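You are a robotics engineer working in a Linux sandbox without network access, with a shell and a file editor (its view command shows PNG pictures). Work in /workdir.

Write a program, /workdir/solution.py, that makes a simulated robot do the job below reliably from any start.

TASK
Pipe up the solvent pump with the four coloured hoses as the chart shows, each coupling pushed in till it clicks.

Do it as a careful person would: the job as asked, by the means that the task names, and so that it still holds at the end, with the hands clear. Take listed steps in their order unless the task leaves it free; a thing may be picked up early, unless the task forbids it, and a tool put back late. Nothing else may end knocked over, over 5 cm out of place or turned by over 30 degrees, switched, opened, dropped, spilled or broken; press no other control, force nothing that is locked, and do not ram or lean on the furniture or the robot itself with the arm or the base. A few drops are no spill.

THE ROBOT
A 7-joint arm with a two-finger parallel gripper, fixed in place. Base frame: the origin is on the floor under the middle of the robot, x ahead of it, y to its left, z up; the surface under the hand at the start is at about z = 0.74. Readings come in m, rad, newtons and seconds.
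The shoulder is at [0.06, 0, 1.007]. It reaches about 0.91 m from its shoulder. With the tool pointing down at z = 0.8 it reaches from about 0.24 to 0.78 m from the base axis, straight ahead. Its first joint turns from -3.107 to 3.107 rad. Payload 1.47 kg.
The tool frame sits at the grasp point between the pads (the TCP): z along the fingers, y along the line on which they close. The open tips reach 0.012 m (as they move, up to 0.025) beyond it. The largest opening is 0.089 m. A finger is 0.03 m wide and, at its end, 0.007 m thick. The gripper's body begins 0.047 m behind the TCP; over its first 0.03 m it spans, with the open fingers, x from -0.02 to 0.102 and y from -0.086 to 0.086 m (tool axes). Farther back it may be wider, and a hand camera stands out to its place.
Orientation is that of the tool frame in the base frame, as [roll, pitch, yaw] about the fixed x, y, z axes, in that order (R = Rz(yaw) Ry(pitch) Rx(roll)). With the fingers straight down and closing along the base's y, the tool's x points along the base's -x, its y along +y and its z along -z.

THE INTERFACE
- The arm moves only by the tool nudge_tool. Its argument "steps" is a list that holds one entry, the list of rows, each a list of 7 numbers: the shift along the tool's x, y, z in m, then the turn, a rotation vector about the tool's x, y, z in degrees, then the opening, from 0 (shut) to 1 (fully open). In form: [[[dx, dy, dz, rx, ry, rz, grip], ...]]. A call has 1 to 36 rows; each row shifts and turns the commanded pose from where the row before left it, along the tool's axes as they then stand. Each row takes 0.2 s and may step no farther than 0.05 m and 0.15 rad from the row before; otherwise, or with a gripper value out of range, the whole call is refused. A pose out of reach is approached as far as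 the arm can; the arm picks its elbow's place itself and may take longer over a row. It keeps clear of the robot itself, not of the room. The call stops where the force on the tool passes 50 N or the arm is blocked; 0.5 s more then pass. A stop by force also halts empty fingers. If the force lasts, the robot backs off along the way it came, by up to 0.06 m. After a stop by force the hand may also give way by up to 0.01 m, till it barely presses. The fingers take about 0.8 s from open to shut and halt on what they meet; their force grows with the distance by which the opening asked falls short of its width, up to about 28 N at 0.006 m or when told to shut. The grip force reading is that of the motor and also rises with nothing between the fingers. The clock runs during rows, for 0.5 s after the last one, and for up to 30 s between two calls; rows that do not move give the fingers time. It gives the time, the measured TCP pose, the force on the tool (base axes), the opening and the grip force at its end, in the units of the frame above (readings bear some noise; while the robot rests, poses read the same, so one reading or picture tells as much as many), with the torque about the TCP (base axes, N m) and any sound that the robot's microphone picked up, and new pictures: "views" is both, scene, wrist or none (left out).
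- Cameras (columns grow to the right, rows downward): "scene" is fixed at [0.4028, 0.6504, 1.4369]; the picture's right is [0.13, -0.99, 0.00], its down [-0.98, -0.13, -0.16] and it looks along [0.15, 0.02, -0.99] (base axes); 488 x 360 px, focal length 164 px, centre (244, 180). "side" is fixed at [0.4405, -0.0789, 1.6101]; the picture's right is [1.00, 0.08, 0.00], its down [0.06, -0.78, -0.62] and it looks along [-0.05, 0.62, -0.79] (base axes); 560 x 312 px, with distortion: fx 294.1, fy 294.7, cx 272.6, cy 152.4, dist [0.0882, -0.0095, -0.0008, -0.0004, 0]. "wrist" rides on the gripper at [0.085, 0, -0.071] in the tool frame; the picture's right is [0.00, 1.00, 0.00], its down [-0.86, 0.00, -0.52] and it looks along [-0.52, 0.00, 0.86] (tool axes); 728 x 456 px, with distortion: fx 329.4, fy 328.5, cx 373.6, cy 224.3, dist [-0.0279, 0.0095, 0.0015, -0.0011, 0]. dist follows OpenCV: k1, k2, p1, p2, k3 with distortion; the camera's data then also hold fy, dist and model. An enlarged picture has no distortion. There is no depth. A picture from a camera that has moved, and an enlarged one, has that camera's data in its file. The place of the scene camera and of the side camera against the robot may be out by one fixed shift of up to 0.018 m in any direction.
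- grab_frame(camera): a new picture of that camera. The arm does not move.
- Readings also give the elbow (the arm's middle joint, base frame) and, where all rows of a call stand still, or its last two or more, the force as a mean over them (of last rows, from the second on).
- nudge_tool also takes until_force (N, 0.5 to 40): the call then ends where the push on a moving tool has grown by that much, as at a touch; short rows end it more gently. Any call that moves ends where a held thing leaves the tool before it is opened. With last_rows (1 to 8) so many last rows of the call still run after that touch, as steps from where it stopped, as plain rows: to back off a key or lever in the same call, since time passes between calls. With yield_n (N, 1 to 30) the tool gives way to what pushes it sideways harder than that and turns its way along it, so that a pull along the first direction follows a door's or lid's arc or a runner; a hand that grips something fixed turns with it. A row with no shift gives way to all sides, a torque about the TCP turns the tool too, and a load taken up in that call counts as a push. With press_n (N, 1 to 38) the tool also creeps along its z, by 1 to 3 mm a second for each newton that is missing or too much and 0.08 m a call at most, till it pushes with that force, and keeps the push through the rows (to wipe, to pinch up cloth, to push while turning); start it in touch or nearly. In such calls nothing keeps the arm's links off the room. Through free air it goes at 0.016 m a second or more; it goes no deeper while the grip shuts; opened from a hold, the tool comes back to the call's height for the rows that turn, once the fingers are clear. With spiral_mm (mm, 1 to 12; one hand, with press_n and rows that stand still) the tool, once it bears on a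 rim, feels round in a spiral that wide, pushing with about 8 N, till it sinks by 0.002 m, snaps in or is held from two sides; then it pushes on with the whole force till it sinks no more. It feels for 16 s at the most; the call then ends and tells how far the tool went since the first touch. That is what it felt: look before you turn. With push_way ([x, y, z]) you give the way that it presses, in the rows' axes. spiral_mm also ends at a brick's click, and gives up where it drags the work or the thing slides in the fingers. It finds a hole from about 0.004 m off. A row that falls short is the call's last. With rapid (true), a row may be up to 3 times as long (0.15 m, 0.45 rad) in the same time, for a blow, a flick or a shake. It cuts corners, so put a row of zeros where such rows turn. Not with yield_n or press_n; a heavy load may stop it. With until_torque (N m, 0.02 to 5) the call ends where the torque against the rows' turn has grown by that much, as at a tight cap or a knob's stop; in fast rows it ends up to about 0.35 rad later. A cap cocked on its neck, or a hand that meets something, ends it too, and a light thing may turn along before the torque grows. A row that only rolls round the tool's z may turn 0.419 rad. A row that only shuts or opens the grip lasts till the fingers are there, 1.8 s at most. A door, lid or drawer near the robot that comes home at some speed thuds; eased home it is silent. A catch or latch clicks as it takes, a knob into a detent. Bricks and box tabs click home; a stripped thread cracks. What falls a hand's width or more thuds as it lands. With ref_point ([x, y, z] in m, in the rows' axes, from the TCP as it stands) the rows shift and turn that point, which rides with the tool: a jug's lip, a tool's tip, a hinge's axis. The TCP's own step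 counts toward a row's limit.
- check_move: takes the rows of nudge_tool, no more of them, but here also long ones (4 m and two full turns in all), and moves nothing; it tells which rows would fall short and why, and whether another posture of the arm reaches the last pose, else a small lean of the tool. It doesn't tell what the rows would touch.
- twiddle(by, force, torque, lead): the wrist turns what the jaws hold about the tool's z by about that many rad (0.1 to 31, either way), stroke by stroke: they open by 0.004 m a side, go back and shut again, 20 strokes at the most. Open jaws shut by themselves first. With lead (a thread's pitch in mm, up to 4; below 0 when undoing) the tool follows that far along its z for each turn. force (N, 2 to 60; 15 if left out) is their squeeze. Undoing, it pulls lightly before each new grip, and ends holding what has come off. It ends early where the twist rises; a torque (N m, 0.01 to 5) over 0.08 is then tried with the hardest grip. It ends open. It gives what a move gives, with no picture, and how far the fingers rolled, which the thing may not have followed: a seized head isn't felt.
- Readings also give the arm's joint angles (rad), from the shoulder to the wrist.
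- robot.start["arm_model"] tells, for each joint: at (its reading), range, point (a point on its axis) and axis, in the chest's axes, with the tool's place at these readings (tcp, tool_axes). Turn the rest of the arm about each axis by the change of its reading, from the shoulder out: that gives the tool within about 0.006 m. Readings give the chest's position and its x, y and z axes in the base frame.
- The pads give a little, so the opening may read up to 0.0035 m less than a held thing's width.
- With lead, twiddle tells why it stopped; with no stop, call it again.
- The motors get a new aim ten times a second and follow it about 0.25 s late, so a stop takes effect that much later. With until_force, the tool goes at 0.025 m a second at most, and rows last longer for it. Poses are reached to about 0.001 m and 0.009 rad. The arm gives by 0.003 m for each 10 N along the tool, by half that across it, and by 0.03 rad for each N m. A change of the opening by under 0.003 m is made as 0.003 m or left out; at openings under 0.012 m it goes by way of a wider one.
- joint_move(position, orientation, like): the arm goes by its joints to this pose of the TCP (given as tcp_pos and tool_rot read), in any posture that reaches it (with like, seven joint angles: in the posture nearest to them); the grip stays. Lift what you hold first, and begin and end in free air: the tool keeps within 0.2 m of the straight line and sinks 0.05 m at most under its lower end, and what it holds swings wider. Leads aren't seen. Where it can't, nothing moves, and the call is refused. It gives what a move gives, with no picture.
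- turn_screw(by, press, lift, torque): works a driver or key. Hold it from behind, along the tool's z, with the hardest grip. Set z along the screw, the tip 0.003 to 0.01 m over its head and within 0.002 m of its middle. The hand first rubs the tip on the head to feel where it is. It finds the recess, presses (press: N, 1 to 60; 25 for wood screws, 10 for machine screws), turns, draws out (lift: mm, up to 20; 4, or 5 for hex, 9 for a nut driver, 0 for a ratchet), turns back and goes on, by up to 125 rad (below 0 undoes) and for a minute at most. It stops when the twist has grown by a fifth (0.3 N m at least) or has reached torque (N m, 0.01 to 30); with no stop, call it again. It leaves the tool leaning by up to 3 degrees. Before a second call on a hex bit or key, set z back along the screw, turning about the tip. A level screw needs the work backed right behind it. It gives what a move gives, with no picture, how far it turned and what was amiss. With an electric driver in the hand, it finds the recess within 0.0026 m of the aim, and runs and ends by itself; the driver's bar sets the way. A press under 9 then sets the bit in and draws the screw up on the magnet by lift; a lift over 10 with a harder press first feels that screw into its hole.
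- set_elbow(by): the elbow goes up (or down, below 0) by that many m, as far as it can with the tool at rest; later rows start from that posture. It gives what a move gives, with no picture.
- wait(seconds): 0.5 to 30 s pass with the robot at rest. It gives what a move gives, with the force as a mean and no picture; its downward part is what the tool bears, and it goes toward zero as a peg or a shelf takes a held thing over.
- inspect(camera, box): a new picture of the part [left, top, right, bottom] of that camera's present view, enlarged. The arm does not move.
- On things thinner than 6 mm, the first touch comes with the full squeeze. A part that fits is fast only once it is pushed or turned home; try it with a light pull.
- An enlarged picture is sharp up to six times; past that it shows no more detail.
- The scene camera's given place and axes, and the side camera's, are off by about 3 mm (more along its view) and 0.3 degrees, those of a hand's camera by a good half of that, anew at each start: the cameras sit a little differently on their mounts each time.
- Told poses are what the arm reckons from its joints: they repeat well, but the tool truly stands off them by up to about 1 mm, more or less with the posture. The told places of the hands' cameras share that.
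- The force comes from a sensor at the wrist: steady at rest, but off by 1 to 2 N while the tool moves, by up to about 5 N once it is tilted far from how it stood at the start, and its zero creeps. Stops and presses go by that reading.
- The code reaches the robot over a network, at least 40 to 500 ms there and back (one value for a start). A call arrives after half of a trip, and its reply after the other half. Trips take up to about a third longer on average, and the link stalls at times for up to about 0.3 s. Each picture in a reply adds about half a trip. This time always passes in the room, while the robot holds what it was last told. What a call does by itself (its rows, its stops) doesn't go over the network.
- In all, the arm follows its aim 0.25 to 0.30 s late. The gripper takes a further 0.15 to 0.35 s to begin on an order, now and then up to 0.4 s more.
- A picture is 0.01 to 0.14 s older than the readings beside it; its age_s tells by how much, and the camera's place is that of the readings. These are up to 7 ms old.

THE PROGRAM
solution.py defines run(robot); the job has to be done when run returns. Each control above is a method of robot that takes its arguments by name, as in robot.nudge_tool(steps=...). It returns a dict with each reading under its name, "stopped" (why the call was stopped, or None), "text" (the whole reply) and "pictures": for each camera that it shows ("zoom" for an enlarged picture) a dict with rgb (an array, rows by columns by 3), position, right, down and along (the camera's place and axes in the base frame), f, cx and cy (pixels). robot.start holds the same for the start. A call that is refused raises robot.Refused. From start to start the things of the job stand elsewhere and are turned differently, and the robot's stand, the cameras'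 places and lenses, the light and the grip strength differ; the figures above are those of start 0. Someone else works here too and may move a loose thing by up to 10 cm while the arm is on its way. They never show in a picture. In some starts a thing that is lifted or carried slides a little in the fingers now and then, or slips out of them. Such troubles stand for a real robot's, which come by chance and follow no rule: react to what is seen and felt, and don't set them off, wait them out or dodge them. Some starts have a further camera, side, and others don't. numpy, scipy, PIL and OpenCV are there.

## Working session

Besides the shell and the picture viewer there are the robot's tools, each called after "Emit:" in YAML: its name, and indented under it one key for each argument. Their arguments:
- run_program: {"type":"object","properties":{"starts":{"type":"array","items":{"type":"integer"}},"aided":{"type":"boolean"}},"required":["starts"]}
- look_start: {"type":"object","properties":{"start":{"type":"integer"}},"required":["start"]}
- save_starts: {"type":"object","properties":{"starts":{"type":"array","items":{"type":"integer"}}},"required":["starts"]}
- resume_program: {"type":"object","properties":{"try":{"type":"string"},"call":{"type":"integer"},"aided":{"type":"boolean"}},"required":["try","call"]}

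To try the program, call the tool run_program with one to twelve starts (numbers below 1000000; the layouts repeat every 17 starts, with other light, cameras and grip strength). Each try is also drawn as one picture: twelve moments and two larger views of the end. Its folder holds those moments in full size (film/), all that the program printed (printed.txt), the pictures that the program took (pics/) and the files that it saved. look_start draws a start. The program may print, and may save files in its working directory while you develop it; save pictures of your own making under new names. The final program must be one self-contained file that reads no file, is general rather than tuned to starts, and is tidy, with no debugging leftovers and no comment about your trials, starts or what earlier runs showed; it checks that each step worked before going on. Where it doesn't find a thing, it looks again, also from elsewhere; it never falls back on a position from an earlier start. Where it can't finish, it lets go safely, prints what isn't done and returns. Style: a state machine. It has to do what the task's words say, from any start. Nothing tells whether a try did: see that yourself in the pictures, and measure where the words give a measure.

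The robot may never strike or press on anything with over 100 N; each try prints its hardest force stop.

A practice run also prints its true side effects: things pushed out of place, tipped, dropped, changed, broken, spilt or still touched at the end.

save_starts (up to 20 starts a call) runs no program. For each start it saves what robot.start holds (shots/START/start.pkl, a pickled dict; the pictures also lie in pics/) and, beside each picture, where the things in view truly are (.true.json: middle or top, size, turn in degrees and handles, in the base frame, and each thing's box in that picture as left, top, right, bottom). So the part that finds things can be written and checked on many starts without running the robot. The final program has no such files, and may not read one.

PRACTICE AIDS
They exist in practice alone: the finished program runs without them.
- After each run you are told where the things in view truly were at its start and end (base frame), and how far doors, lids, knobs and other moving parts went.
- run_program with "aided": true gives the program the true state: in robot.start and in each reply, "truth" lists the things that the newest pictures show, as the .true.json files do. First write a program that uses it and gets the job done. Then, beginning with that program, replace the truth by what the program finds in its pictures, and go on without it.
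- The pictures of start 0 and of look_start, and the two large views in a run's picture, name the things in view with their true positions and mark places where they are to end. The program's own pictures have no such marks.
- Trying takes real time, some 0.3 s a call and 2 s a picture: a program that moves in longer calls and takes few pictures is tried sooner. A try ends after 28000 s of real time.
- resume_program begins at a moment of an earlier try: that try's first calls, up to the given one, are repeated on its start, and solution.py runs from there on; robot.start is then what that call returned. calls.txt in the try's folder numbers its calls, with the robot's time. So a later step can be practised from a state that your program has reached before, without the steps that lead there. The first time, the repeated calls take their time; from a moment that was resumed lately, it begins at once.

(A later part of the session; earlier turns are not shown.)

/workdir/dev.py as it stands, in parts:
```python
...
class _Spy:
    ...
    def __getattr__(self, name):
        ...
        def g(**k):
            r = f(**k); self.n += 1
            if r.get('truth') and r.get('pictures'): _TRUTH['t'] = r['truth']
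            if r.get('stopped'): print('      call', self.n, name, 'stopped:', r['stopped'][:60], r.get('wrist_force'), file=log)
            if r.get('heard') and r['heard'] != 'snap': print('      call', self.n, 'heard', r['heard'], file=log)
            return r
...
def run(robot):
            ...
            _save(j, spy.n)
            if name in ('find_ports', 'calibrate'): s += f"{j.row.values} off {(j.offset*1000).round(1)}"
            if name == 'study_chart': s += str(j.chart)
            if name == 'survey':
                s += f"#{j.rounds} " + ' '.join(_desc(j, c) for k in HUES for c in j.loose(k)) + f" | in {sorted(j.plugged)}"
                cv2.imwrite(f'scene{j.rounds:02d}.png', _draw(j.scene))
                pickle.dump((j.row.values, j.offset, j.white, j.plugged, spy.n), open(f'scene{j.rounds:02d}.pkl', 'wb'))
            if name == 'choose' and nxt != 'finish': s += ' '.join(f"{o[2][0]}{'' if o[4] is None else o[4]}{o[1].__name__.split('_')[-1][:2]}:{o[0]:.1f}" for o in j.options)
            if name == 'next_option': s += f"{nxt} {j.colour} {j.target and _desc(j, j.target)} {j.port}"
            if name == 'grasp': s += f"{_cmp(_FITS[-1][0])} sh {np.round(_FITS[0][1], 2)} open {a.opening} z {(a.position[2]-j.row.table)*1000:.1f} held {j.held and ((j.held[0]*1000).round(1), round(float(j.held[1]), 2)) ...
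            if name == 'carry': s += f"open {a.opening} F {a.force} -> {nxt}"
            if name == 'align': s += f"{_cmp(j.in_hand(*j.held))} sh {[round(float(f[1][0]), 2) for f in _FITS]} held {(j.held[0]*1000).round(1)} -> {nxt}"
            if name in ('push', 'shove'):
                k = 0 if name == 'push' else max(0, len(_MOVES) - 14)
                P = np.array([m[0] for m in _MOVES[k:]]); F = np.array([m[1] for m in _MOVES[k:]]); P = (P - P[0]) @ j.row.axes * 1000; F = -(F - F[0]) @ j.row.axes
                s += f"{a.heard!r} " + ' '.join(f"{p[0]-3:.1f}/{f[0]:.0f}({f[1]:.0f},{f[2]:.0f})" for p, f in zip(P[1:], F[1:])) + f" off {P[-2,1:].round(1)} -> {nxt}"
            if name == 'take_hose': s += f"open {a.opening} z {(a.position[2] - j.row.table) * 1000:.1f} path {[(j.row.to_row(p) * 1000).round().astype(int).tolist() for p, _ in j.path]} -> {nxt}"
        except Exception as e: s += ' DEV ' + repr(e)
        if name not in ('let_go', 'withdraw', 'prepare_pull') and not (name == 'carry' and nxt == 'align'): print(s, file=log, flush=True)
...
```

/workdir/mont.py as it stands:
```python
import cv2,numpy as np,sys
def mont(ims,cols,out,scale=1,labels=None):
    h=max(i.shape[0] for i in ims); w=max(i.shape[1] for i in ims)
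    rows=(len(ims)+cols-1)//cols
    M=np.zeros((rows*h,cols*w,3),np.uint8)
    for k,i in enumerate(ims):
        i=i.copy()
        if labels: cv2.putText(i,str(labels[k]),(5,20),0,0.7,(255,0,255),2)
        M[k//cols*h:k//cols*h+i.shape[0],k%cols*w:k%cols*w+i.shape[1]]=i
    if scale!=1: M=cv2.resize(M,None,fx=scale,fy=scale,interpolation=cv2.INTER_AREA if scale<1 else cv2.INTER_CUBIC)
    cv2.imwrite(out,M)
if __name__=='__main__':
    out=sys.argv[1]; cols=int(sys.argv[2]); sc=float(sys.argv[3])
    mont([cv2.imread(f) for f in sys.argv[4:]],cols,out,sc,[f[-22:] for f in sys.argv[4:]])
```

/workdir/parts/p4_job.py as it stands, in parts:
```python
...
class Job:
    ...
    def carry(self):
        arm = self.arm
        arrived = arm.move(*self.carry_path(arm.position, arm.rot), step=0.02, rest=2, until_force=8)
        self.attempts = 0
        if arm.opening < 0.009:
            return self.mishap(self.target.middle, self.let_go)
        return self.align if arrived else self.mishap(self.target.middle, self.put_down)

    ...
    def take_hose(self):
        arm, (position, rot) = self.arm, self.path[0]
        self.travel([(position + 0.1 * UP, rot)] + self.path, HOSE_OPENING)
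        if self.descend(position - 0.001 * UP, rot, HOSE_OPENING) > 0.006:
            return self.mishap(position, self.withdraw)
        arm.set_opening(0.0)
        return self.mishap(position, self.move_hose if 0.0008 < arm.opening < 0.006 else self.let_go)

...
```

Emit:
run_program:
  starts: [0,2,6,9,10,15]
  aided: true

```text
start 0: the program ran to its end; ended at 929 s after 424 calls; force stops 0; side effects: none; picture: runs/013_start0/film.png
truly, at the start (base frame, m): green hose middle [0.257, 0.54, 0.743]; green coupling middle [0.291, 0.639, 0.747], turned -49.0 degrees; green coupling middle [0.36, 0.561, 0.747], turned -48.0 degrees; red hose middle [0.326, 0.412, 0.743]; red coupling middle [0.385, 0.498, 0.747], turned -64.0 degrees; red coupling middle [0.431, 0.405, 0.747], turned -64.0 degrees; blue hose middle [0.476, 0.293, 0.743]; blue coupling middle [0.521, 0.387, 0.747], turned -55.0 degrees; blue coupling middle [0.58, 0.302, 0.747], turned -55.0 degrees; yellow hose middle [0.53, 0.233, 0.745]; yellow coupling middle [0.533, 0.338, 0.748], turned -31.0 degrees; yellow coupling middle [0.622, 0.284, 0.747], turned -31.0 degrees
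truly, at the end (base frame, m): green hose middle [0.364, 0.492, 0.756]; green coupling middle [0.361, 0.612, 0.77], turned -44.0 degrees; green coupling middle [0.485, 0.489, 0.77], turned -45.0 degrees; red hose middle [0.522, 0.323, 0.757]; red coupling middle [0.56, 0.412, 0.77], turned -47.0 degrees; red coupling middle [0.617, 0.356, 0.77], turned -47.0 degrees; blue hose middle [0.319, 0.544, 0.762]; blue coupling middle [0.3, 0.673, 0.77], turned -43.0 degrees; blue coupling middle [0.448, 0.526, 0.77], turned -46.0 degrees; yellow hose middle [0.407, 0.45, 0.759]; yellow coupling middle [0.398, 0.575, 0.77], turned -43.0 degrees; yellow coupling middle [0.523, 0.448, 0.77], turned -45.0 degrees
All four hoses are connected.

start 2: the program ran to its end; ended at 3030 s after 1227 calls; force stops 1, the hardest at 50 N; side effects: none; picture: runs/013_start2/film.png
truly, at the start (base frame, m): green hose middle [0.48, 0.303, 0.743]; green coupling middle [0.585, 0.299, 0.747], turned -122.0 degrees; green coupling middle [0.53, 0.211, 0.747], turned -122.0 degrees; red hose middle [0.422, 0.121, 0.743]; red coupling middle [0.527, 0.126, 0.747], turned -119.0 degrees; red coupling middle [0.472, 0.023, 0.747], turned -125.0 degrees; blue hose middle [0.423, 0.02, 0.745]; blue coupling middle [0.506, 0.085, 0.748], turned -81.0 degrees; blue coupling middle [0.521, -0.02, 0.747], turned -82.0 degrees; yellow hose middle [0.405, -0.175, 0.743]; yellow coupling middle [0.46, -0.085, 0.747], turned -61.0 degrees; yellow coupling middle [0.51, -0.177, 0.747], turned -61.0 degrees
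truly, at the end (base frame, m): green hose middle [0.42, 0.084, 0.754]; green coupling middle [0.538, 0.128, 0.77], turned -90.0 degrees; green coupling middle [0.439, -0.045, 0.748], turned -143.0 degrees; red hose middle [0.489, -0.034, 0.77]; red coupling middle [0.513, -0.119, 0.756], turned -122.0 degrees; red coupling middle [0.502, -0.103, 0.748], turned 138.0 degrees; blue hose middle [0.473, 0.088, 0.766]; blue coupling middle [0.535, 0.214, 0.77], turned -87.0 degrees; blue coupling middle [0.537, 0.005, 0.769], turned -91.0 degrees; yellow hose middle [0.486, -0.027, 0.794]; yellow coupling middle [0.538, 0.076, 0.77], turned -89.0 degrees; yellow coupling middle [0.538, -0.102, 0.77], turned -92.0 degrees
Not connected: A OUT, B OUT, WASTE

start 6: the program ran to its end; ended at 1108 s after 555 calls; force stops 0; side effects: none; picture: runs/013_start6/film.png
truly, at the start (base frame, m): green hose middle [0.569, 0.282, 0.743]; green coupling middle [0.67, 0.309, 0.747], turned -105.0 degrees; green coupling middle [0.643, 0.208, 0.747], turned -105.0 degrees; red hose middle [0.573, -0.025, 0.743]; red coupling middle [0.676, 0.019, 0.747], turned -93.0 degrees; red coupling middle [0.648, -0.093, 0.747], turned -99.0 degrees; blue hose middle [0.571, -0.006, 0.745]; blue coupling middle [0.624, 0.074, 0.747], turned -68.0 degrees; blue coupling middle [0.677, 0.0, 0.747], turned -60.0 degrees; yellow hose middle [0.572, -0.313, 0.743]; yellow coupling middle [0.62, -0.22, 0.747], turned -57.0 degrees; yellow coupling middle [0.676, -0.307, 0.747], turned -57.0 degrees
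truly, at the end (base frame, m): green hose middle [0.604, 0.042, 0.76]; green coupling middle [0.687, 0.128, 0.77], turned -89.0 degrees; green coupling middle [0.688, -0.046, 0.77], turned -93.0 degrees; red hose middle [0.597, -0.196, 0.758]; red coupling middle [0.688, -0.155, 0.77], turned -90.0 degrees; red coupling middle [0.688, -0.235, 0.77], turned -90.0 degrees; blue hose middle [0.611, 0.11, 0.762]; blue coupling middle [0.688, 0.215, 0.77], turned -89.0 degrees; blue coupling middle [0.688, 0.005, 0.77], turned -91.0 degrees; yellow hose middle [0.606, -0.013, 0.758]; yellow coupling middle [0.688, 0.076, 0.77], turned -90.0 degrees; yellow coupling middle [0.688, -0.103, 0.77], turned -91.0 degrees
All four hoses are connected.

start 9: the program ran to its end; ended at 768 s after 329 calls; force stops 0; side effects: sl blue hose is still touched; picture: runs/013_start9/film.png
truly, at the start (base frame, m): green hose middle [0.372, 0.08, 0.745]; green coupling middle [0.418, 0.174, 0.748], turned -55.0 degrees; green coupling middle [0.476, 0.088, 0.747], turned -56.0 degrees; red hose middle [0.319, 0.074, 0.743]; red coupling middle [0.414, 0.117, 0.747], turned -97.0 degrees; red coupling middle [0.404, 0.014, 0.747], turned -95.0 degrees; blue hose middle [0.356, -0.072, 0.743]; blue coupling middle [0.454, -0.035, 0.747], turned -99.0 degrees; blue coupling middle [0.438, -0.137, 0.747], turned -98.0 degrees; yellow hose middle [0.568, -0.178, 0.805]; yellow coupling middle [0.597, -0.144, 0.75], turned -95.0 degrees; yellow coupling middle [0.578, -0.256, 0.748], turned -94.0 degrees; spares carton middle [0.725, -0.41, 0.975], turned -93.0 degrees; stock jar middle [0.725, -0.41, 1.242], turned -99.0 degrees; spares carton middle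 [0.725, -0.482, 0.975], turned -90.0 degrees
truly, at the end (base frame, m): green hose middle [0.346, 0.045, 0.745]; green coupling middle [0.388, 0.141, 0.747], turned -53.0 degrees; green coupling middle [0.451, 0.057, 0.747], turned -54.0 degrees; red hose middle [0.334, 0.0, 0.743]; red coupling middle [0.427, 0.015, 0.748], turned -107.0 degrees; red coupling middle [0.417, -0.013, 0.747], turned -69.0 degrees; blue hose middle [0.437, 0.077, 0.797]; blue coupling middle [0.486, 0.211, 0.771], turned -78.0 degrees; blue coupling middle [0.486, 0.004, 0.773], turned -88.0 degrees; yellow hose middle [0.568, -0.178, 0.805]; yellow coupling middle [0.597, -0.144, 0.75], turned -95.0 degrees; yellow coupling middle [0.578, -0.256, 0.748], turned -94.0 degrees
Not connected: FILL, DRAIN, A OUT, B IN, B OUT, WASTE

start 10: the program ran to its end; ended at 2002 s after 773 calls; force stops 0; side effects: none; picture: runs/013_start10/film.png
truly, at the start (base frame, m): green hose middle [0.587, 0.277, 0.743]; green coupling middle [0.657, 0.35, 0.747], turned -88.0 degrees; green coupling middle [0.689, 0.218, 0.747], turned -92.0 degrees; red hose middle [0.425, 0.082, 0.745]; red coupling middle [0.466, 0.169, 0.747], turned -57.0 degrees; red coupling middle [0.52, 0.113, 0.748], turned -43.0 degrees; blue hose middle [0.454, 0.091, 0.743]; blue coupling middle [0.546, 0.138, 0.747], turned -95.0 degrees; blue coupling middle [0.542, 0.026, 0.747], turned -98.0 degrees; yellow hose middle [0.47, -0.035, 0.743]; yellow coupling middle [0.577, -0.028, 0.747], turned -113.0 degrees; yellow coupling middle [0.527, -0.12, 0.747], turned -114.0 degrees
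truly, at the end (base frame, m): green hose middle [0.537, 0.094, 0.762]; green coupling middle [0.588, 0.178, 0.77], turned -90.0 degrees; green coupling middle [0.588, 0.003, 0.77], turned -91.0 degrees; red hose middle [0.498, -0.146, 0.757]; red coupling middle [0.588, -0.105, 0.77], turned -90.0 degrees; red coupling middle [0.588, -0.185, 0.77], turned -90.0 degrees; blue hose middle [0.512, 0.157, 0.757]; blue coupling middle [0.588, 0.264, 0.77], turned -87.0 degrees; blue coupling middle [0.588, 0.055, 0.77], turned -90.0 degrees; yellow hose middle [0.516, 0.051, 0.788]; yellow coupling middle [0.588, 0.126, 0.77], turned -91.0 degrees; yellow coupling middle [0.588, -0.052, 0.77], turned -94.0 degrees
All four hoses are connected.

start 15: the program ran to its end; ended at 1360 s after 614 calls; force stops 0; side effects: none; picture: runs/013_start15/film.png
truly, at the start (base frame, m): green hose middle [0.626, 0.367, 0.743]; green coupling middle [0.717, 0.418, 0.747], turned -90.0 degrees; red hose middle [0.517, 0.302, 0.743]; red coupling middle [0.602, 0.363, 0.748], turned -85.0 degrees; red coupling middle [0.613, 0.258, 0.747], turned -85.0 degrees; blue hose middle [0.511, 0.065, 0.743]; blue coupling middle [0.58, 0.14, 0.747], turned -71.0 degrees; blue coupling middle [0.614, 0.049, 0.747], turned -71.0 degrees; yellow hose middle [0.522, -0.045, 0.743]; yellow coupling middle [0.625, -0.016, 0.747], turned -104.0 degrees; yellow coupling middle [0.595, -0.118, 0.747], turned -103.0 degrees
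truly, at the end (base frame, m): green hose middle [0.555, 0.191, 0.759]; green coupling middle [0.638, 0.278, 0.77], turned -90.0 degrees; green coupling middle [0.638, 0.103, 0.77], turned -90.0 degrees; red hose middle [0.548, -0.043, 0.755]; red coupling middle [0.638, -0.005, 0.77], turned -90.0 degrees; red coupling middle [0.638, -0.085, 0.77], turned -90.0 degrees; blue hose middle [0.56, 0.261, 0.76]; blue coupling middle [0.637, 0.364, 0.77], turned -87.0 degrees; blue coupling middle [0.638, 0.156, 0.77], turned -93.0 degrees; yellow hose middle [0.555, 0.137, 0.761]; yellow coupling middle [0.637, 0.226, 0.77], turned -90.0 degrees; yellow coupling middle [0.638, 0.047, 0.77], turned -91.0 degrees
All four hoses are connected.
```

```bash
cd /workdir; cat > sm.py <<'E'
# compact summary: python3 sm.py run_dir [first_round last_round]
import sys,re
for D in [a for a in sys.argv[1:] if not a.isdigit()]:
    R=[int(a) for a in sys.argv[1:] if a.isdigit()] or [0,99]
    print('==',D); line=''; k=0
    for l in open(D+'/log.txt'):
        l=l.rstrip()
        m=re.match(r'\[(\d+) t\d+ r\d+\] (\w+): (.*)',l)
        if not m:
            if 'heard' in l: line+=' <'+l.split('heard')[1].strip()+'>'
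            elif 'stopped' in l:
                f=eval(l[l.rindex('['):]); n=sum(x*x for x in f)**.5
                if n>2.5 or 'changed' not in l: line+=f" !{l.split()[1]}:{n:.0f}N"+('' if 'changed' in l else '('+l.split('stopped:')[1][17:50]+')')
            continue
        n,name,rest=m.groups(); nxt=rest.split('-> ')[-1]
        if name=='survey':
            if line and R[0]<=k<=R[1]: print(line)
            k=int(rest.split()[0][1:]); line=f"#{k}@{n}"
        elif name=='next_option':
            p=rest.split(); line+=f" {p[0].split('_')[-1]} {p[2] if p[2]!='None' else p[1]}"+(f">{p[3]}" if p[3]!='None' else '')
        elif name=='grasp':
            z=re.search(r'open (\S+) z (\S+)',rest); line+=(f" z{z[2]}" if z else '')+('' if nxt=='carry' else ' FAIL '+rest[rest.find('sh'):rest.find(' z ')])
        elif name=='carry': line+=' carry->'+nxt
        elif name=='align':
            p=re.search(r' p (\S+)',rest); line+=(f" p{p[1]}" if p else ' al')+('' if nxt=='push' else ' ALIGNFAIL')
        elif name in('push','shove'):
            T=re.findall(r'(-?[\d.]+)/(-?\d+)',rest); line+=f" {'OK' if 'snap' in rest else 'no'}{max(int(f) for d,f in T)}N"+('' if 'snap' in rest else f"d{max(float(d) for d,f in T)}")
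        elif name=='take_hose':
            m=re.search(r'open (\S+) z (\S+) path (.*) ->',rest); P=eval(m[3]); line+=f" o{float(m[1])*1000:.1f} z{m[2]} {P[0]}>{P[-1][:2]}".replace(', ',',')+('' if nxt=='move_hose' else ' MISS')
        elif name in('put_down','finish'): line+=' '+name
    if R[0]<=k<=R[1]: print(line)
E
cat > ms.sh <<'E'
#!/bin/bash
# montage of scenes: ms.sh run first last [cols]
python3 - "$@" <<'P'
from mont import *
import glob
D=sys.argv[1]; F=sorted(glob.glob(f'runs/{D}/scene*.png'))[int(sys.argv[2])-1:int(sys.argv[3])]
mont([cv2.imread(f)[55:290,40:540] for f in F],int(sys.argv[4]) if len(sys.argv)>4 else 5,'v/a.png',0.7,[f[-6:-4] for f in F])
P
E
chmod +x ms.sh; python3 sm.py runs/013_start{0,2,9}; ./ms.sh 013_start2 1 25
```

```text
== runs/013_start0
#1@29 grasp red[-109,>-58, z26.8 p-0.0 OK16N
#2@72 grasp red[-93,>-48, z26.7 p-1.2 OK14N
#3@113 grasp green[-49,>103, z26.5 p0.2 OK15N
#4@156 grasp green[-73,>130, z26.4 p-0.6 OK15N
#5@192 grasp yellow[-84,>-178, z26.5 p-0.1 OK14N
#6@226 pull yellow[-94,>-169, o4.1 z29.8 [-131,-77,30]>[-160,-40]
#7@246 pull yellow[-82,>-53, o4.4 z26.6 [-152,-17,25]>[-200,-10]
#8@267 pull yellow[-110,>-20, o4.4 z26.5 [-163,5,25]>[-180,-20]
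#9@288 grasp yellow[-119,>-41, z26.6 p-0.5 OK12N
#10@321 pull blue[-79,>-98, o4.4 z26.6 [-148,-98,25]>[-140,-180]
#11@342 grasp blue[-85,>-168, z27.4 p-3.7 OK14N
#12@384 grasp blue[-143,>100, z26.7 p-0.5 OK15N
#13@424
== runs/013_start2
#1@25 grasp yellow[-91,>-76, !28:5N( tool passed its limit at 50 N (t) z26.3 p0.3 OK16N
#2@66 grasp yellow[-79,>-81, z26.4 p0.8 OK16N
#3@115 grasp blue[-28,>-10, z26.2 p0.5 OK16N
#4@158 pull blue[-38,>106, grasp green[-22,>221, z41.2 FAIL sh [0.86 0.78] open 0.0224
#5@187 fetch blue o4.1 z26.3 [-245,-144,25]>[-210,-120]
#6@216 fetch blue o4.3 z28.4 [-220,-114,30]>[-200,-130]
#7@247 grasp blue[-263,>-113, z28.2 !258:0N(2: the held thing left the tool; ) carry->let_go
#8@279 grasp blue[-102,>134, z31.4 p0.5 OK15N
#9@320 grasp red[-26,>133, z26.2 p7.3 OK17N
#10@363 grasp red[-200,>91, z26.1 !376:5N carry->put_down
#11@401 grasp red[-97,>-150, z27.2 !410:5N carry->put_down
#12@435 grasp red[-100,>-151, z26.5 !444:4N carry->put_down !448:5N <thud>
#13@460 grasp red[-139,>-138, z27.4 !472:4N carry->put_down !476:4N
#14@496 grasp red[-128,>-143, z26.2 !505:5N carry->put_down
#15@519 pull red[-96,>-151, o4.1 z44.9 [-56,-122,46]>[-60,-150] !527:4N !528:3N !529:3N
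#16@552 grasp green[34,>309, z34.8 FAIL sh [0.78 0.89] open 0.0276
#17@580 pull red[-98,>-147, o4.1 z46.2 [-53,-123,46]>[-80,-130] !588:4N !589:3N !590:3N
#18@613 grasp green[33,>308, !620:3N z34.9 FAIL sh [0.78 0.81] open 0.0272
#19@641 pull red[-100,>-146, o4.1 z52.3 [-58,-73,53]>[-50,-110] !649:4N !650:5N !651:4N
#20@674 pull red[-98,>-145, o4.1 z51.6 [-61,-60,53]>[-110,-60] !680:5N !681:5N !682:4N
#21@706 pull red[-95,>-143, o4.1 z44.9 [-55,-120,46]>[-70,-140] !712:4N !713:3N !714:3N
#22@738 pull red[-95,>-143, o4.1 z45.0 [-54,-120,47]>[-70,-140] !744:4N !745:3N
#23@770 pull red[-97,>-143, o4.1 z43.5 [-56,-117,44]>[-70,-140] !776:4N <pop> !778:3N
#24@802 fetch green o4.3 z26.2 [-124,316,25]>[-220,-220]
#25@834 grasp green[-66,>-181, z26.9 p2.5 OK14N
#26@868 pull green[-126,>-54, o4.3 z26.4 [-151,-6,25]>[-170,10]
#27@889 grasp green[-145,>-38, z26.2 p0.4 ALIGNFAIL !902:3N
#28@915 pull green[-75,>-28, o4.1 z26.2 [-130,16,25]>[-170,10]
#29@939 grasp green[-141,>-37, z26.8 p1.8 no15Nd-2.6 p2.1 no14Nd-2.7 p1.9 no13Nd-2.6 p1.9 no9Nd0.3 p1.7 no15Nd-2.8 p2.2 ALIGNFAIL !981:4N
#30@1005 pull green[-76,>-33, o4.3 z26.2 [-146,26,25]>[-160,50]
#31@1029 grasp green[-115,>-31, z26.3 p-5.7 no16Nd-2.5 p-5.3 ALIGNFAIL !1051:3N
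#32@1075 pull green[-76,>-38, o4.3 z26.1 [-155,39,25]>[-170,60]
#33@1099 grasp green[-126,>-42, z26.9 p-2.8 no17Nd-2.3 p-1.8 ALIGNFAIL !1120:4N
#34@1144 pull green[-76,>-37, o4.3 z26.3 [-163,54,25]>[-160,80]
#35@1168 pull green[-93,>-21, o4.3 z26.6 [-173,66,25]>[-150,80]
#36@1197 pull green[-98,>-17, o4.1 z26.4 [-175,80,25]>[-150,80]
#37@1226
== runs/013_start9
#1@26 grasp blue[-46,>-25, z26.3 p1.0 OK14N
#2@68 pull blue[-113,>5, o3.9 z26.8 [-145,73,28]>[-120,40]
#3@95 pull blue[-92,>10, o3.9 z30.7 [-132,73,31]>[-120,50]
#4@122 pull blue[-85,>9, o3.9 z29.6 [-140,87,31]>[-120,70]
#5@149 grasp blue[-84,>11, z36.6 FAIL sh [1. 1.] open 0.0325
#6@175 grasp green[-24,>99, z37.2 FAIL sh [0.89 0.89] open 0.0221
#7@197 pull blue[-87,>14, o3.9 z31.0 [-122,65,31]>[-100,20]
#8@228 grasp blue[-78,>5, z28.3 p0.7 OK13N
#9@276 fetch yellow pull green[-21,>104, o4.5 z26.3 [-66,76,25]>[-110,-30] !283:4N !286:3N !287:9N
#10@306 grasp red[-86,>127, z26.2 !318:5N carry->put_down !321:4N !322:10N !323:10N !324:7N !325:12N !326:6N !327:5N
```

View /workdir/v/a.png

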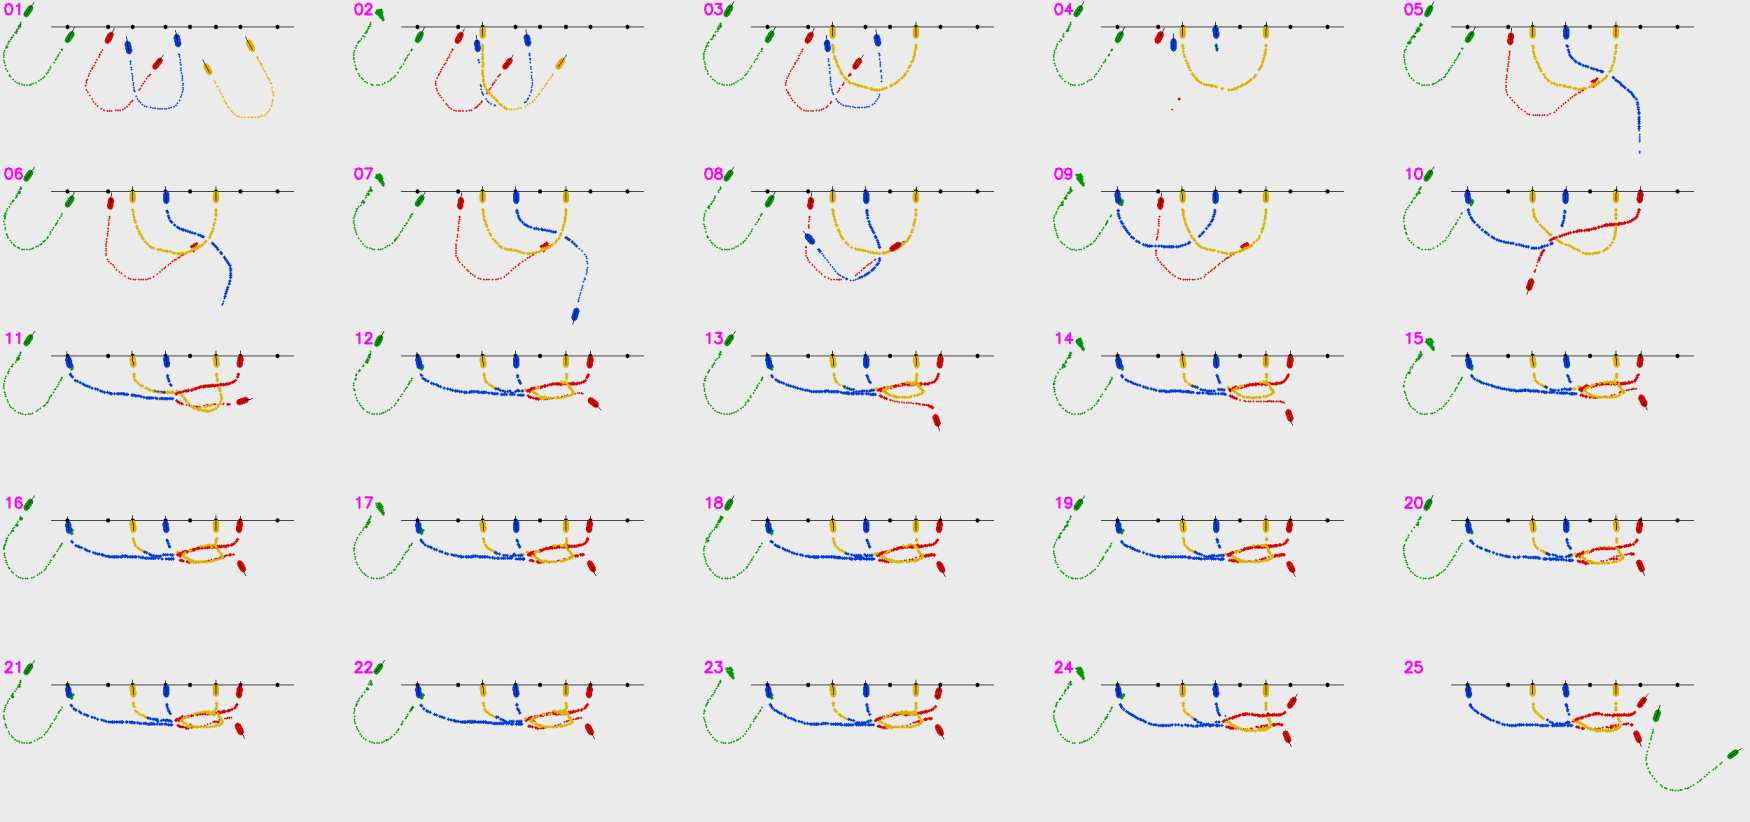

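```bash
cd /workdir; python3 sm.py runs/013_start{6,10,15}; sed -n 25,30p runs/013_start2/calls.txt; grep -n "call 28 " runs/013_start2/log.txt; python3 - <<'E'
from mont import *
import glob
ims=[];L=[]
for s,n in ((9,10),(10,20),(15,15)):
    for f in sorted(glob.glob(f'runs/013_start{s}/scene*.png'))[:n]:
        ims.append(cv2.imread(f)[55:290,40:540]); L.append(f'{s}:'+f[-6:-4])
mont(ims,5,'v/a.png',0.7,L)
E
```

```text
== runs/013_start6
#1@34 grasp yellow[-79,>-209, z25.5 p0.6 OK15N
#2@77 pull yellow[-94,>-93, grasp green[-57,>219, z26.2 p0.5 OK15N
#3@126 grasp green[-88,>133, z26.4 p-0.8 OK13N
#4@172 pull yellow[-95,>-93, grasp red[-48,>-83, z25.6 p-0.3 OK14N
#5@210 grasp blue[-90,>60, z25.6 p-0.4 OK15N
#6@256 grasp blue[-59,>49, z29.2 p-0.5 OK15N
#7@303 pull red[-95,>-4, o4.0 z24.8 [-120,-50,25]>[-110,-90]
#8@327 grasp red[-71,>-59, z28.4 p20.3 no10Nd0.8 p19.5 no8Nd3.5 p19.6 no8Nd1.4 p19.6 no11Nd3.9 p19.0 no9Nd3.6 p19.2 no13Nd1.5 !376:3N
#9@396 grasp yellow[-113,>-108, z25.9 p0.9 OK15N
#10@442 grasp red[-45,>-130, z26.1 p23.8 no9Nd-0.6 p23.5 no9Nd1.1 p24.0 no10Nd-0.5 p25.0 no10Nd1.9 p24.0 no13Nd1.2 p24.2 no14Nd-0.3 !491:3N
#11@511 grasp red[-59,>-143, z26.5 p0.5 OK14N
#12@555
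== runs/013_start10
#1@28 grasp red[-80,>73, z26.0 p-1.5 OK15N
#2@71 grasp blue[-53,>97, z26.0 p-0.2 OK15N
#3@114 grasp blue[-77,>56, z25.7 p0.3 OK15N
#4@159 grasp yellow[-23,>-68, z29.9 p0.3 OK15N
#5@207 grasp red[-197,>-40, z25.8 p0.1 OK15N
#6@249 grasp yellow[-81,>-90, z25.9 p1.1 OK13N
#7@294 fetch green o4.6 z26.1 [-61,247,25]>[-200,-220]
#8@326 fetch green o4.2 z29.7 [-201,-235,31]>[-190,210]
#9@355 grasp green[-68,>287, z26.1 p-0.2 OK15N
#10@400 pull green[-52,>149, o4.2 z40.8 [-80,140,42]>[-100,160] !408:3N
#11@429 pull green[-51,>149, o4.2 z37.0 [-93,141,38]>[-190,180]
#12@458 pull green[-50,>148, o4.2 z42.3 [-143,103,44]>[-150,130] !464:4N
#13@485 pull green[-30,>113, o4.2 z40.6 [-139,73,42]>[-150,140] !498:9N
#14@523 grasp green[-51,>181, z34.0 FAIL sh [0.86 0.89] open 0.0224
#15@552 grasp green[-51,>181, z34.6 FAIL sh [0.83 0.78] open 0.022
#16@581 pull green[-51,>181, o4.2 z44.0 [-67,139,44]>[-100,130] !590:3N <pop>
#17@616 grasp green[-74,>181, z26.2 p0.0 OK15N
#18@662 fetch blue pull green[-104,>72, o4.6 z57.1 [-33,-2,57]>[-90,0]
#19@691 shove blue[-12,>16, no28Nd6.1
#20@731 grasp green[-188,>11, z26.1 p-2.0 OK14N
#21@773
== runs/013_start15
#1@24 grasp red[-36,>117, z26.1 p0.5 OK15N
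#2@61 grasp green[0,>289, z130.0 FAIL sh [0.36 0.81] open 0.0325
#3@82 grasp green[-1,>288, z86.4 FAIL sh [1. 1.] open 0.0269
#4@106 pull red[-98,>-15, o3.8 z24.9 [-144,-80,25]>[-150,-110]
#5@129 grasp red[-77,>-72, z25.8 p1.1 OK13N
#6@171 grasp blue[-62,>-36, z25.7 p2.9 OK15N
#7@211 grasp blue[-86,>50, z25.2 p0.2 OK16N
#8@252 pull yellow[-21,>-159, o4.6 z25.3 [-183,-197,25]>[-210,-190]
#9@285 grasp yellow[-103,>-71, z26.3 p-0.2 OK13N
#10@324 pull yellow[-108,>-143, o4.6 z24.9 [-133,-95,25]>[-130,-70]
#11@356 grasp yellow[-93,>-102, z25.5 p0.5 OK15N
#12@393 fetch green o4.6 z25.0 [-78,162,25]>[-210,-220] !399:4N
#13@415 grasp green[-14,>298, z50.4 FAIL sh [0.92 0.72] open 0.0315
#14@441 grasp green[-14,>298, z49.5 FAIL sh [1. 1.] open 0.0315
#15@466 fetch green o4.6 z25.1 [-100,242,25]>[-210,-220]
#16@499 grasp green[-188,>-120, z25.7 p-0.3 OK15N
#17@541 pull green[-99,>-37, o4.6 z25.0 [-167,43,25]>[-140,50]
#18@567 grasp green[-60,>-12, z26.6 p0.5 OK14N
#19@613
25 51.0 s grab_frame
26 62.0 s nudge_tool
27 64.3 s joint_move
28 65.7 s joint_move
29 70.0 s nudge_tool
30 70.3 s inspect
7:      call 28 joint_move stopped: the force on the tool passed its limit at 50 N (the readings [-0.1, 0.2, 4.5]
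```

View /workdir/v/a.png

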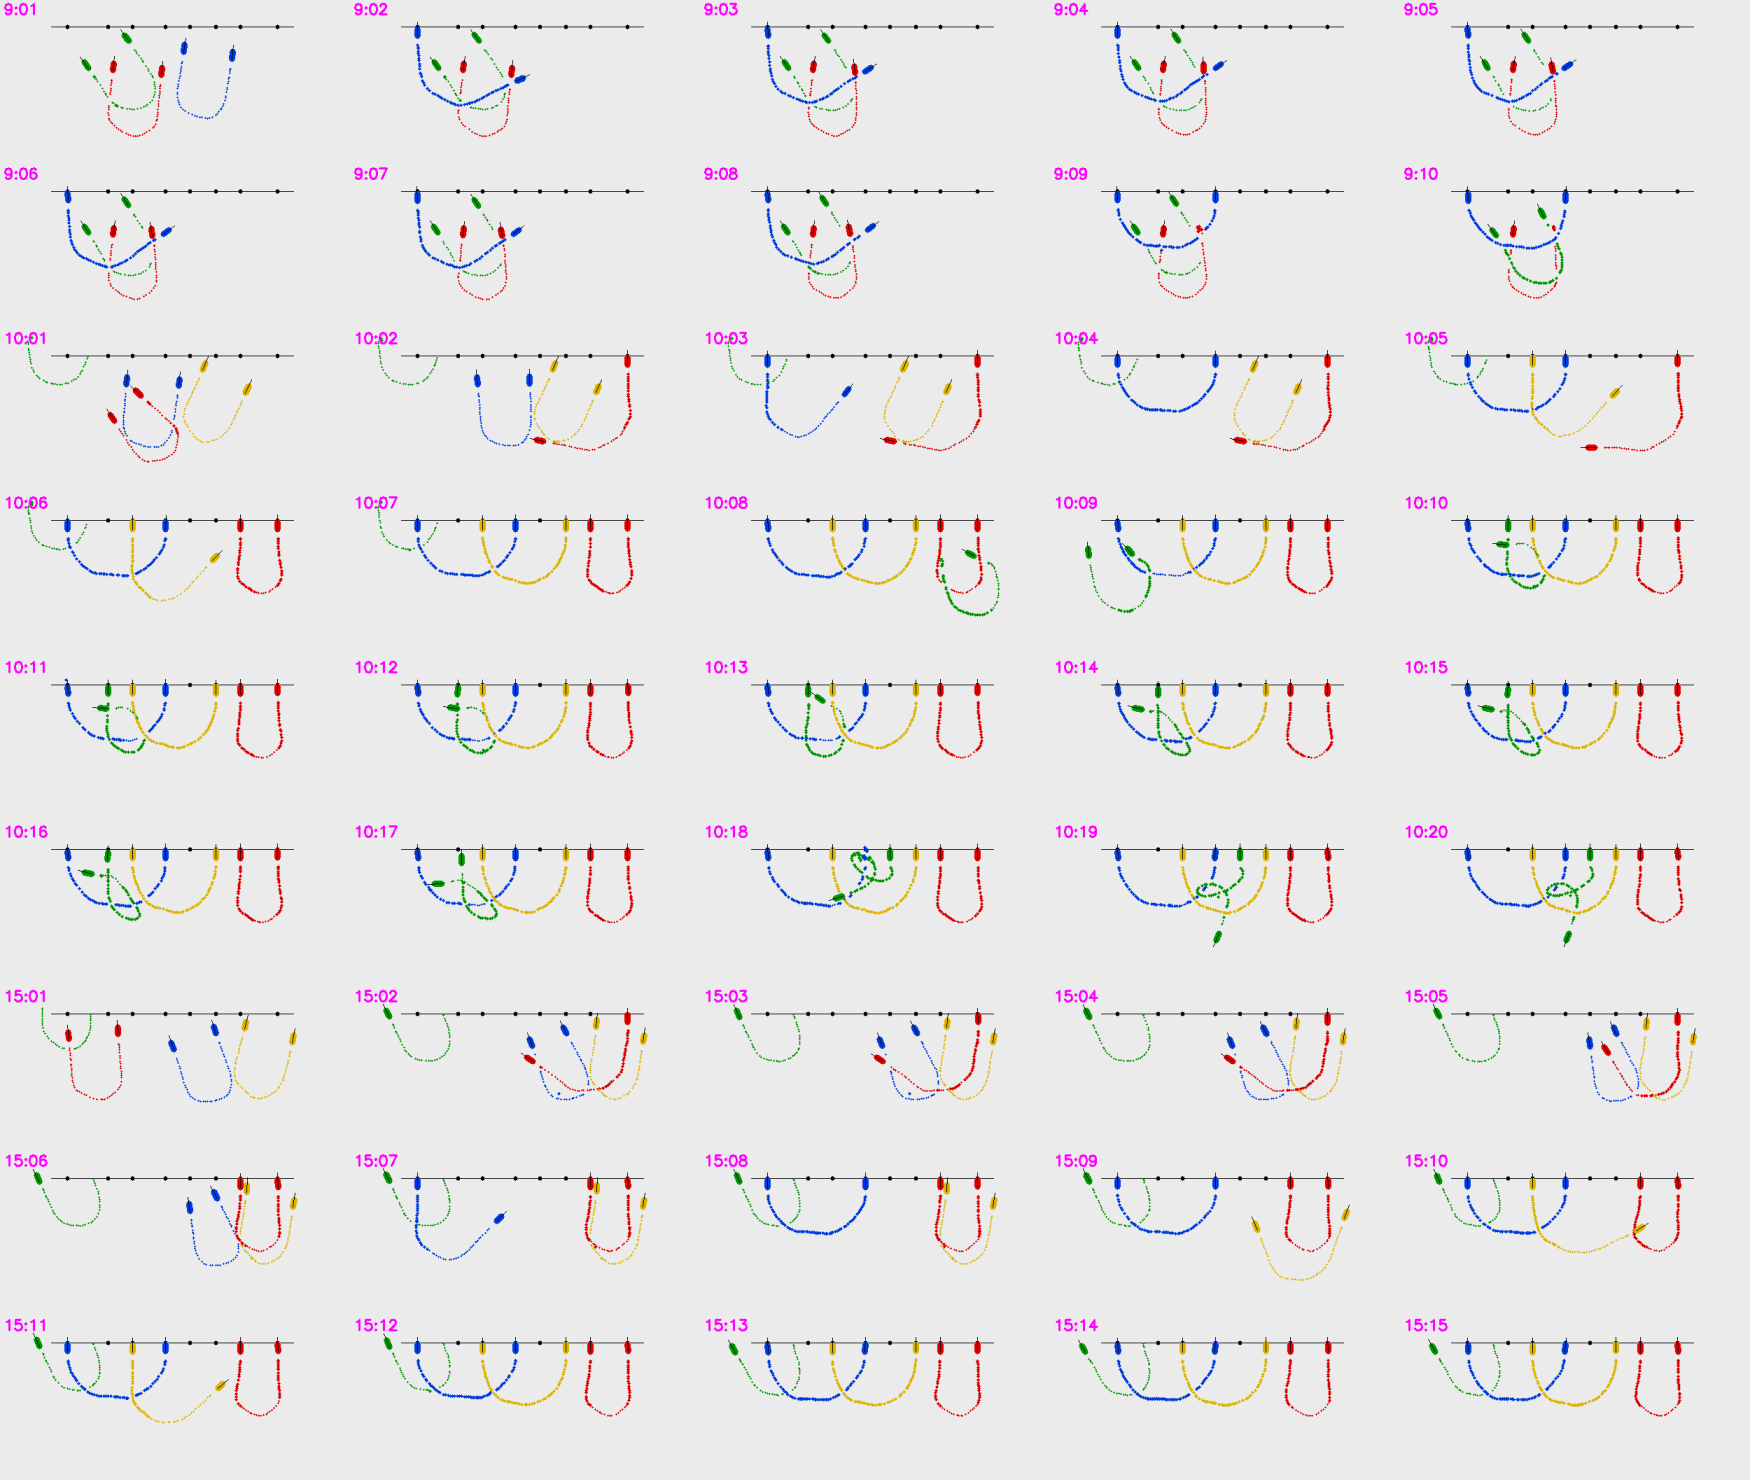

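```bash
cd /workdir; grep -B3 "grasp:.*withdraw" runs/013_start{9,15,10,2}/log.txt | grep -v "choose\|survey\|^--" | cut -c9-200 | grep -v next_option; python3 - <<'E'
from mont import *
import glob,os
def pics(D,a,b):
    calls=[l.split() for l in open(D+'/calls.txt')]
    C=[int(c[0]) for c in calls if c and c[0].isdigit() and c[3] in('grab_frame','inspect')]
    W=sorted([f for f in glob.glob(D+'/pics/*.png') if not os.path.basename(f).startswith('000')],key=lambda f:int(os.path.basename(f).split('_')[0]))
    return [(n,f) for n,f in zip(C,W) if a<=n<=b]
P=pics('runs/013_start2',118,158)
print([(n,f[-13:]) for n,f in P])
F=[f for n,f in P if 'wrist' in f][:4]
ims=[cv2.imread(f)[::-1,::-1] for f in F]+[cv2.imread(f) for f in sorted(glob.glob('runs/013_start9/film/*'))[-2:]]
print(sorted(glob.glob('runs/013_start9/film/*'))[-4:])
mont([cv2.resize(i,(728,456)) for i in ims],3,'v/a.png',0.85)
E
```

```text
_start9/log.txt-      call 159 nudge_tool stopped: stopped in row 4: the force on the tool changed by as much a [0.0, -0.6, 1.0]
_start9/log.txt:[160 t386 r418] grasp: err [-0.6  0.5 -1.1] h 1.2 p -11.6 tilt 78 sh [1. 1.] open 0.0325 z 36.6 held (array([-6.1, -0.2, 18.3]), 0.01) -> withdraw
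_start9/log.txt-      call 184 nudge_tool stopped: stopped in row 6: the force on the tool changed by as much a [-0.8, -0.3, 0.8]
_start9/log.txt:[185 t442 r468] grasp: err [ 0.1  0.1 -0.3] h -0.3 p -0.0 tilt 90 sh [0.89 0.89] open 0.0221 z 37.2 held (array([-6.1, -0.2, 18.3]), 0.01) -> withdraw
_start15/log.txt:[65 t135 r172] grasp: err [-3.6 -0.6  4.7] h -0.3 p -0.4 tilt 90 sh [0.36 0.81] open 0.0325 z 130.0 held (array([-6.5,  0.1, 18.3]), 0.0) -> withdraw
_start15/log.txt-      call 87 nudge_tool stopped: stopped in row 3: the force on the tool changed by as much a [-1.2, -0.7, 1.5]
_start15/log.txt:[88 t178 r215] grasp: err [-0.5 -0.5  0.4] h -0.2 p 0.0 tilt 90 sh [1. 1.] open 0.0269 z 86.4 held (array([-6.5,  0.1, 18.3]), 0.0) -> withdraw
_start15/log.txt-      call 421 nudge_tool stopped: stopped in row 6: the force on the tool changed by as much a [-1.3, 0.1, -0.2]
_start15/log.txt:[422 t918 r997] grasp: err [ 0.4 -1.   0.8] h -0.1 p 2.3 tilt 90 sh [0.92 0.72] open 0.0315 z 50.4 held (array([-5.8, -0.1, 17.4]), 0.01) -> withdraw
_start15/log.txt-      call 447 nudge_tool stopped: stopped in row 6: the force on the tool changed by as much a [-1.0, 0.5, 0.1]
_start15/log.txt:[448 t969 r1048] grasp: err [-1.2 -1.2  2.7] h -0.4 p -1.0 tilt 90 sh [1. 1.] open 0.0315 z 49.5 held (array([-5.8, -0.1, 17.4]), 0.01) -> withdraw
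_start10/log.txt-      call 532 nudge_tool stopped: stopped in row 6: the force on the tool changed by as much a [-0.5, 1.1, 0.5]
_start10/log.txt:[533 t1393 r1370] grasp: err [-0.3 -0.7 -0.9] h 0.0 p 0.0 tilt 90 sh [0.86 0.89] open 0.0224 z 34.0 held (array([-5.6,  0.1, 17.3]), -0.0) -> withdraw
_start10/log.txt-      call 561 nudge_tool stopped: stopped in row 6: the force on the tool changed by as much a [-1.0, 1.6, 0.0]
_start10/log.txt:[562 t1470 r1441] grasp: err [-0.2 -0.7 -0.5] h -0.3 p -2.1 tilt 90 sh [0.83 0.78] open 0.022 z 34.6 held (array([-5.6,  0.1, 17.3]), -0.0) -> withdraw
_start2/log.txt-      call 166 nudge_tool stopped: stopped in row 6: the force on the tool changed by as much a [-0.7, -0.4, 0.5]
_start2/log.txt:[167 t380 r415] grasp: err [-0.8 -0.4 -0.5] h 0.3 p -0.0 tilt 90 sh [0.86 0.78] open 0.0224 z 41.2 held (array([-6.7,  0. , 18.2]), 0.01) -> withdraw
_start2/log.txt-      call 559 nudge_tool stopped: stopped in row 3: the force on the tool changed by as much a [-0.7, 0.3, 1.0]
_start2/log.txt:[560 t1357 r1503] grasp: err [-0.4  0.2 -0.5] h 0.3 p 0.0 tilt 90 sh [0.78 0.89] open 0.0276 z 34.8 held (array([-7. ,  0. , 18.7]), 0.0) -> withdraw
_start2/log.txt-      call 620 nudge_tool stopped: stopped in row 4: the force on the tool changed by as much a [-1.1, -0.9, 2.1]
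_start2/log.txt:[621 t1507 r1643] grasp: err [-1.7  0.6  1.6] h 0.3 p -1.5 tilt 90 sh [0.78 0.81] open 0.0272 z 34.9 held (array([-7. ,  0. , 18.7]), 0.0) -> withdraw
[(119, '/146_zoom.png'), (125, '153_wrist.png'), (126, '/154_zoom.png'), (142, '172_wrist.png'), (144, '174_wrist.png'), (146, '176_wrist.png'), (153, '184_wrist.png'), (158, '189_wrist.png')]
['runs/013_start9/film/08_398s.png', 'runs/013_start9/film/09_509s.png', 'runs/013_start9/film/10_628s.png', 'runs/013_start9/film/11_768s.png']
```

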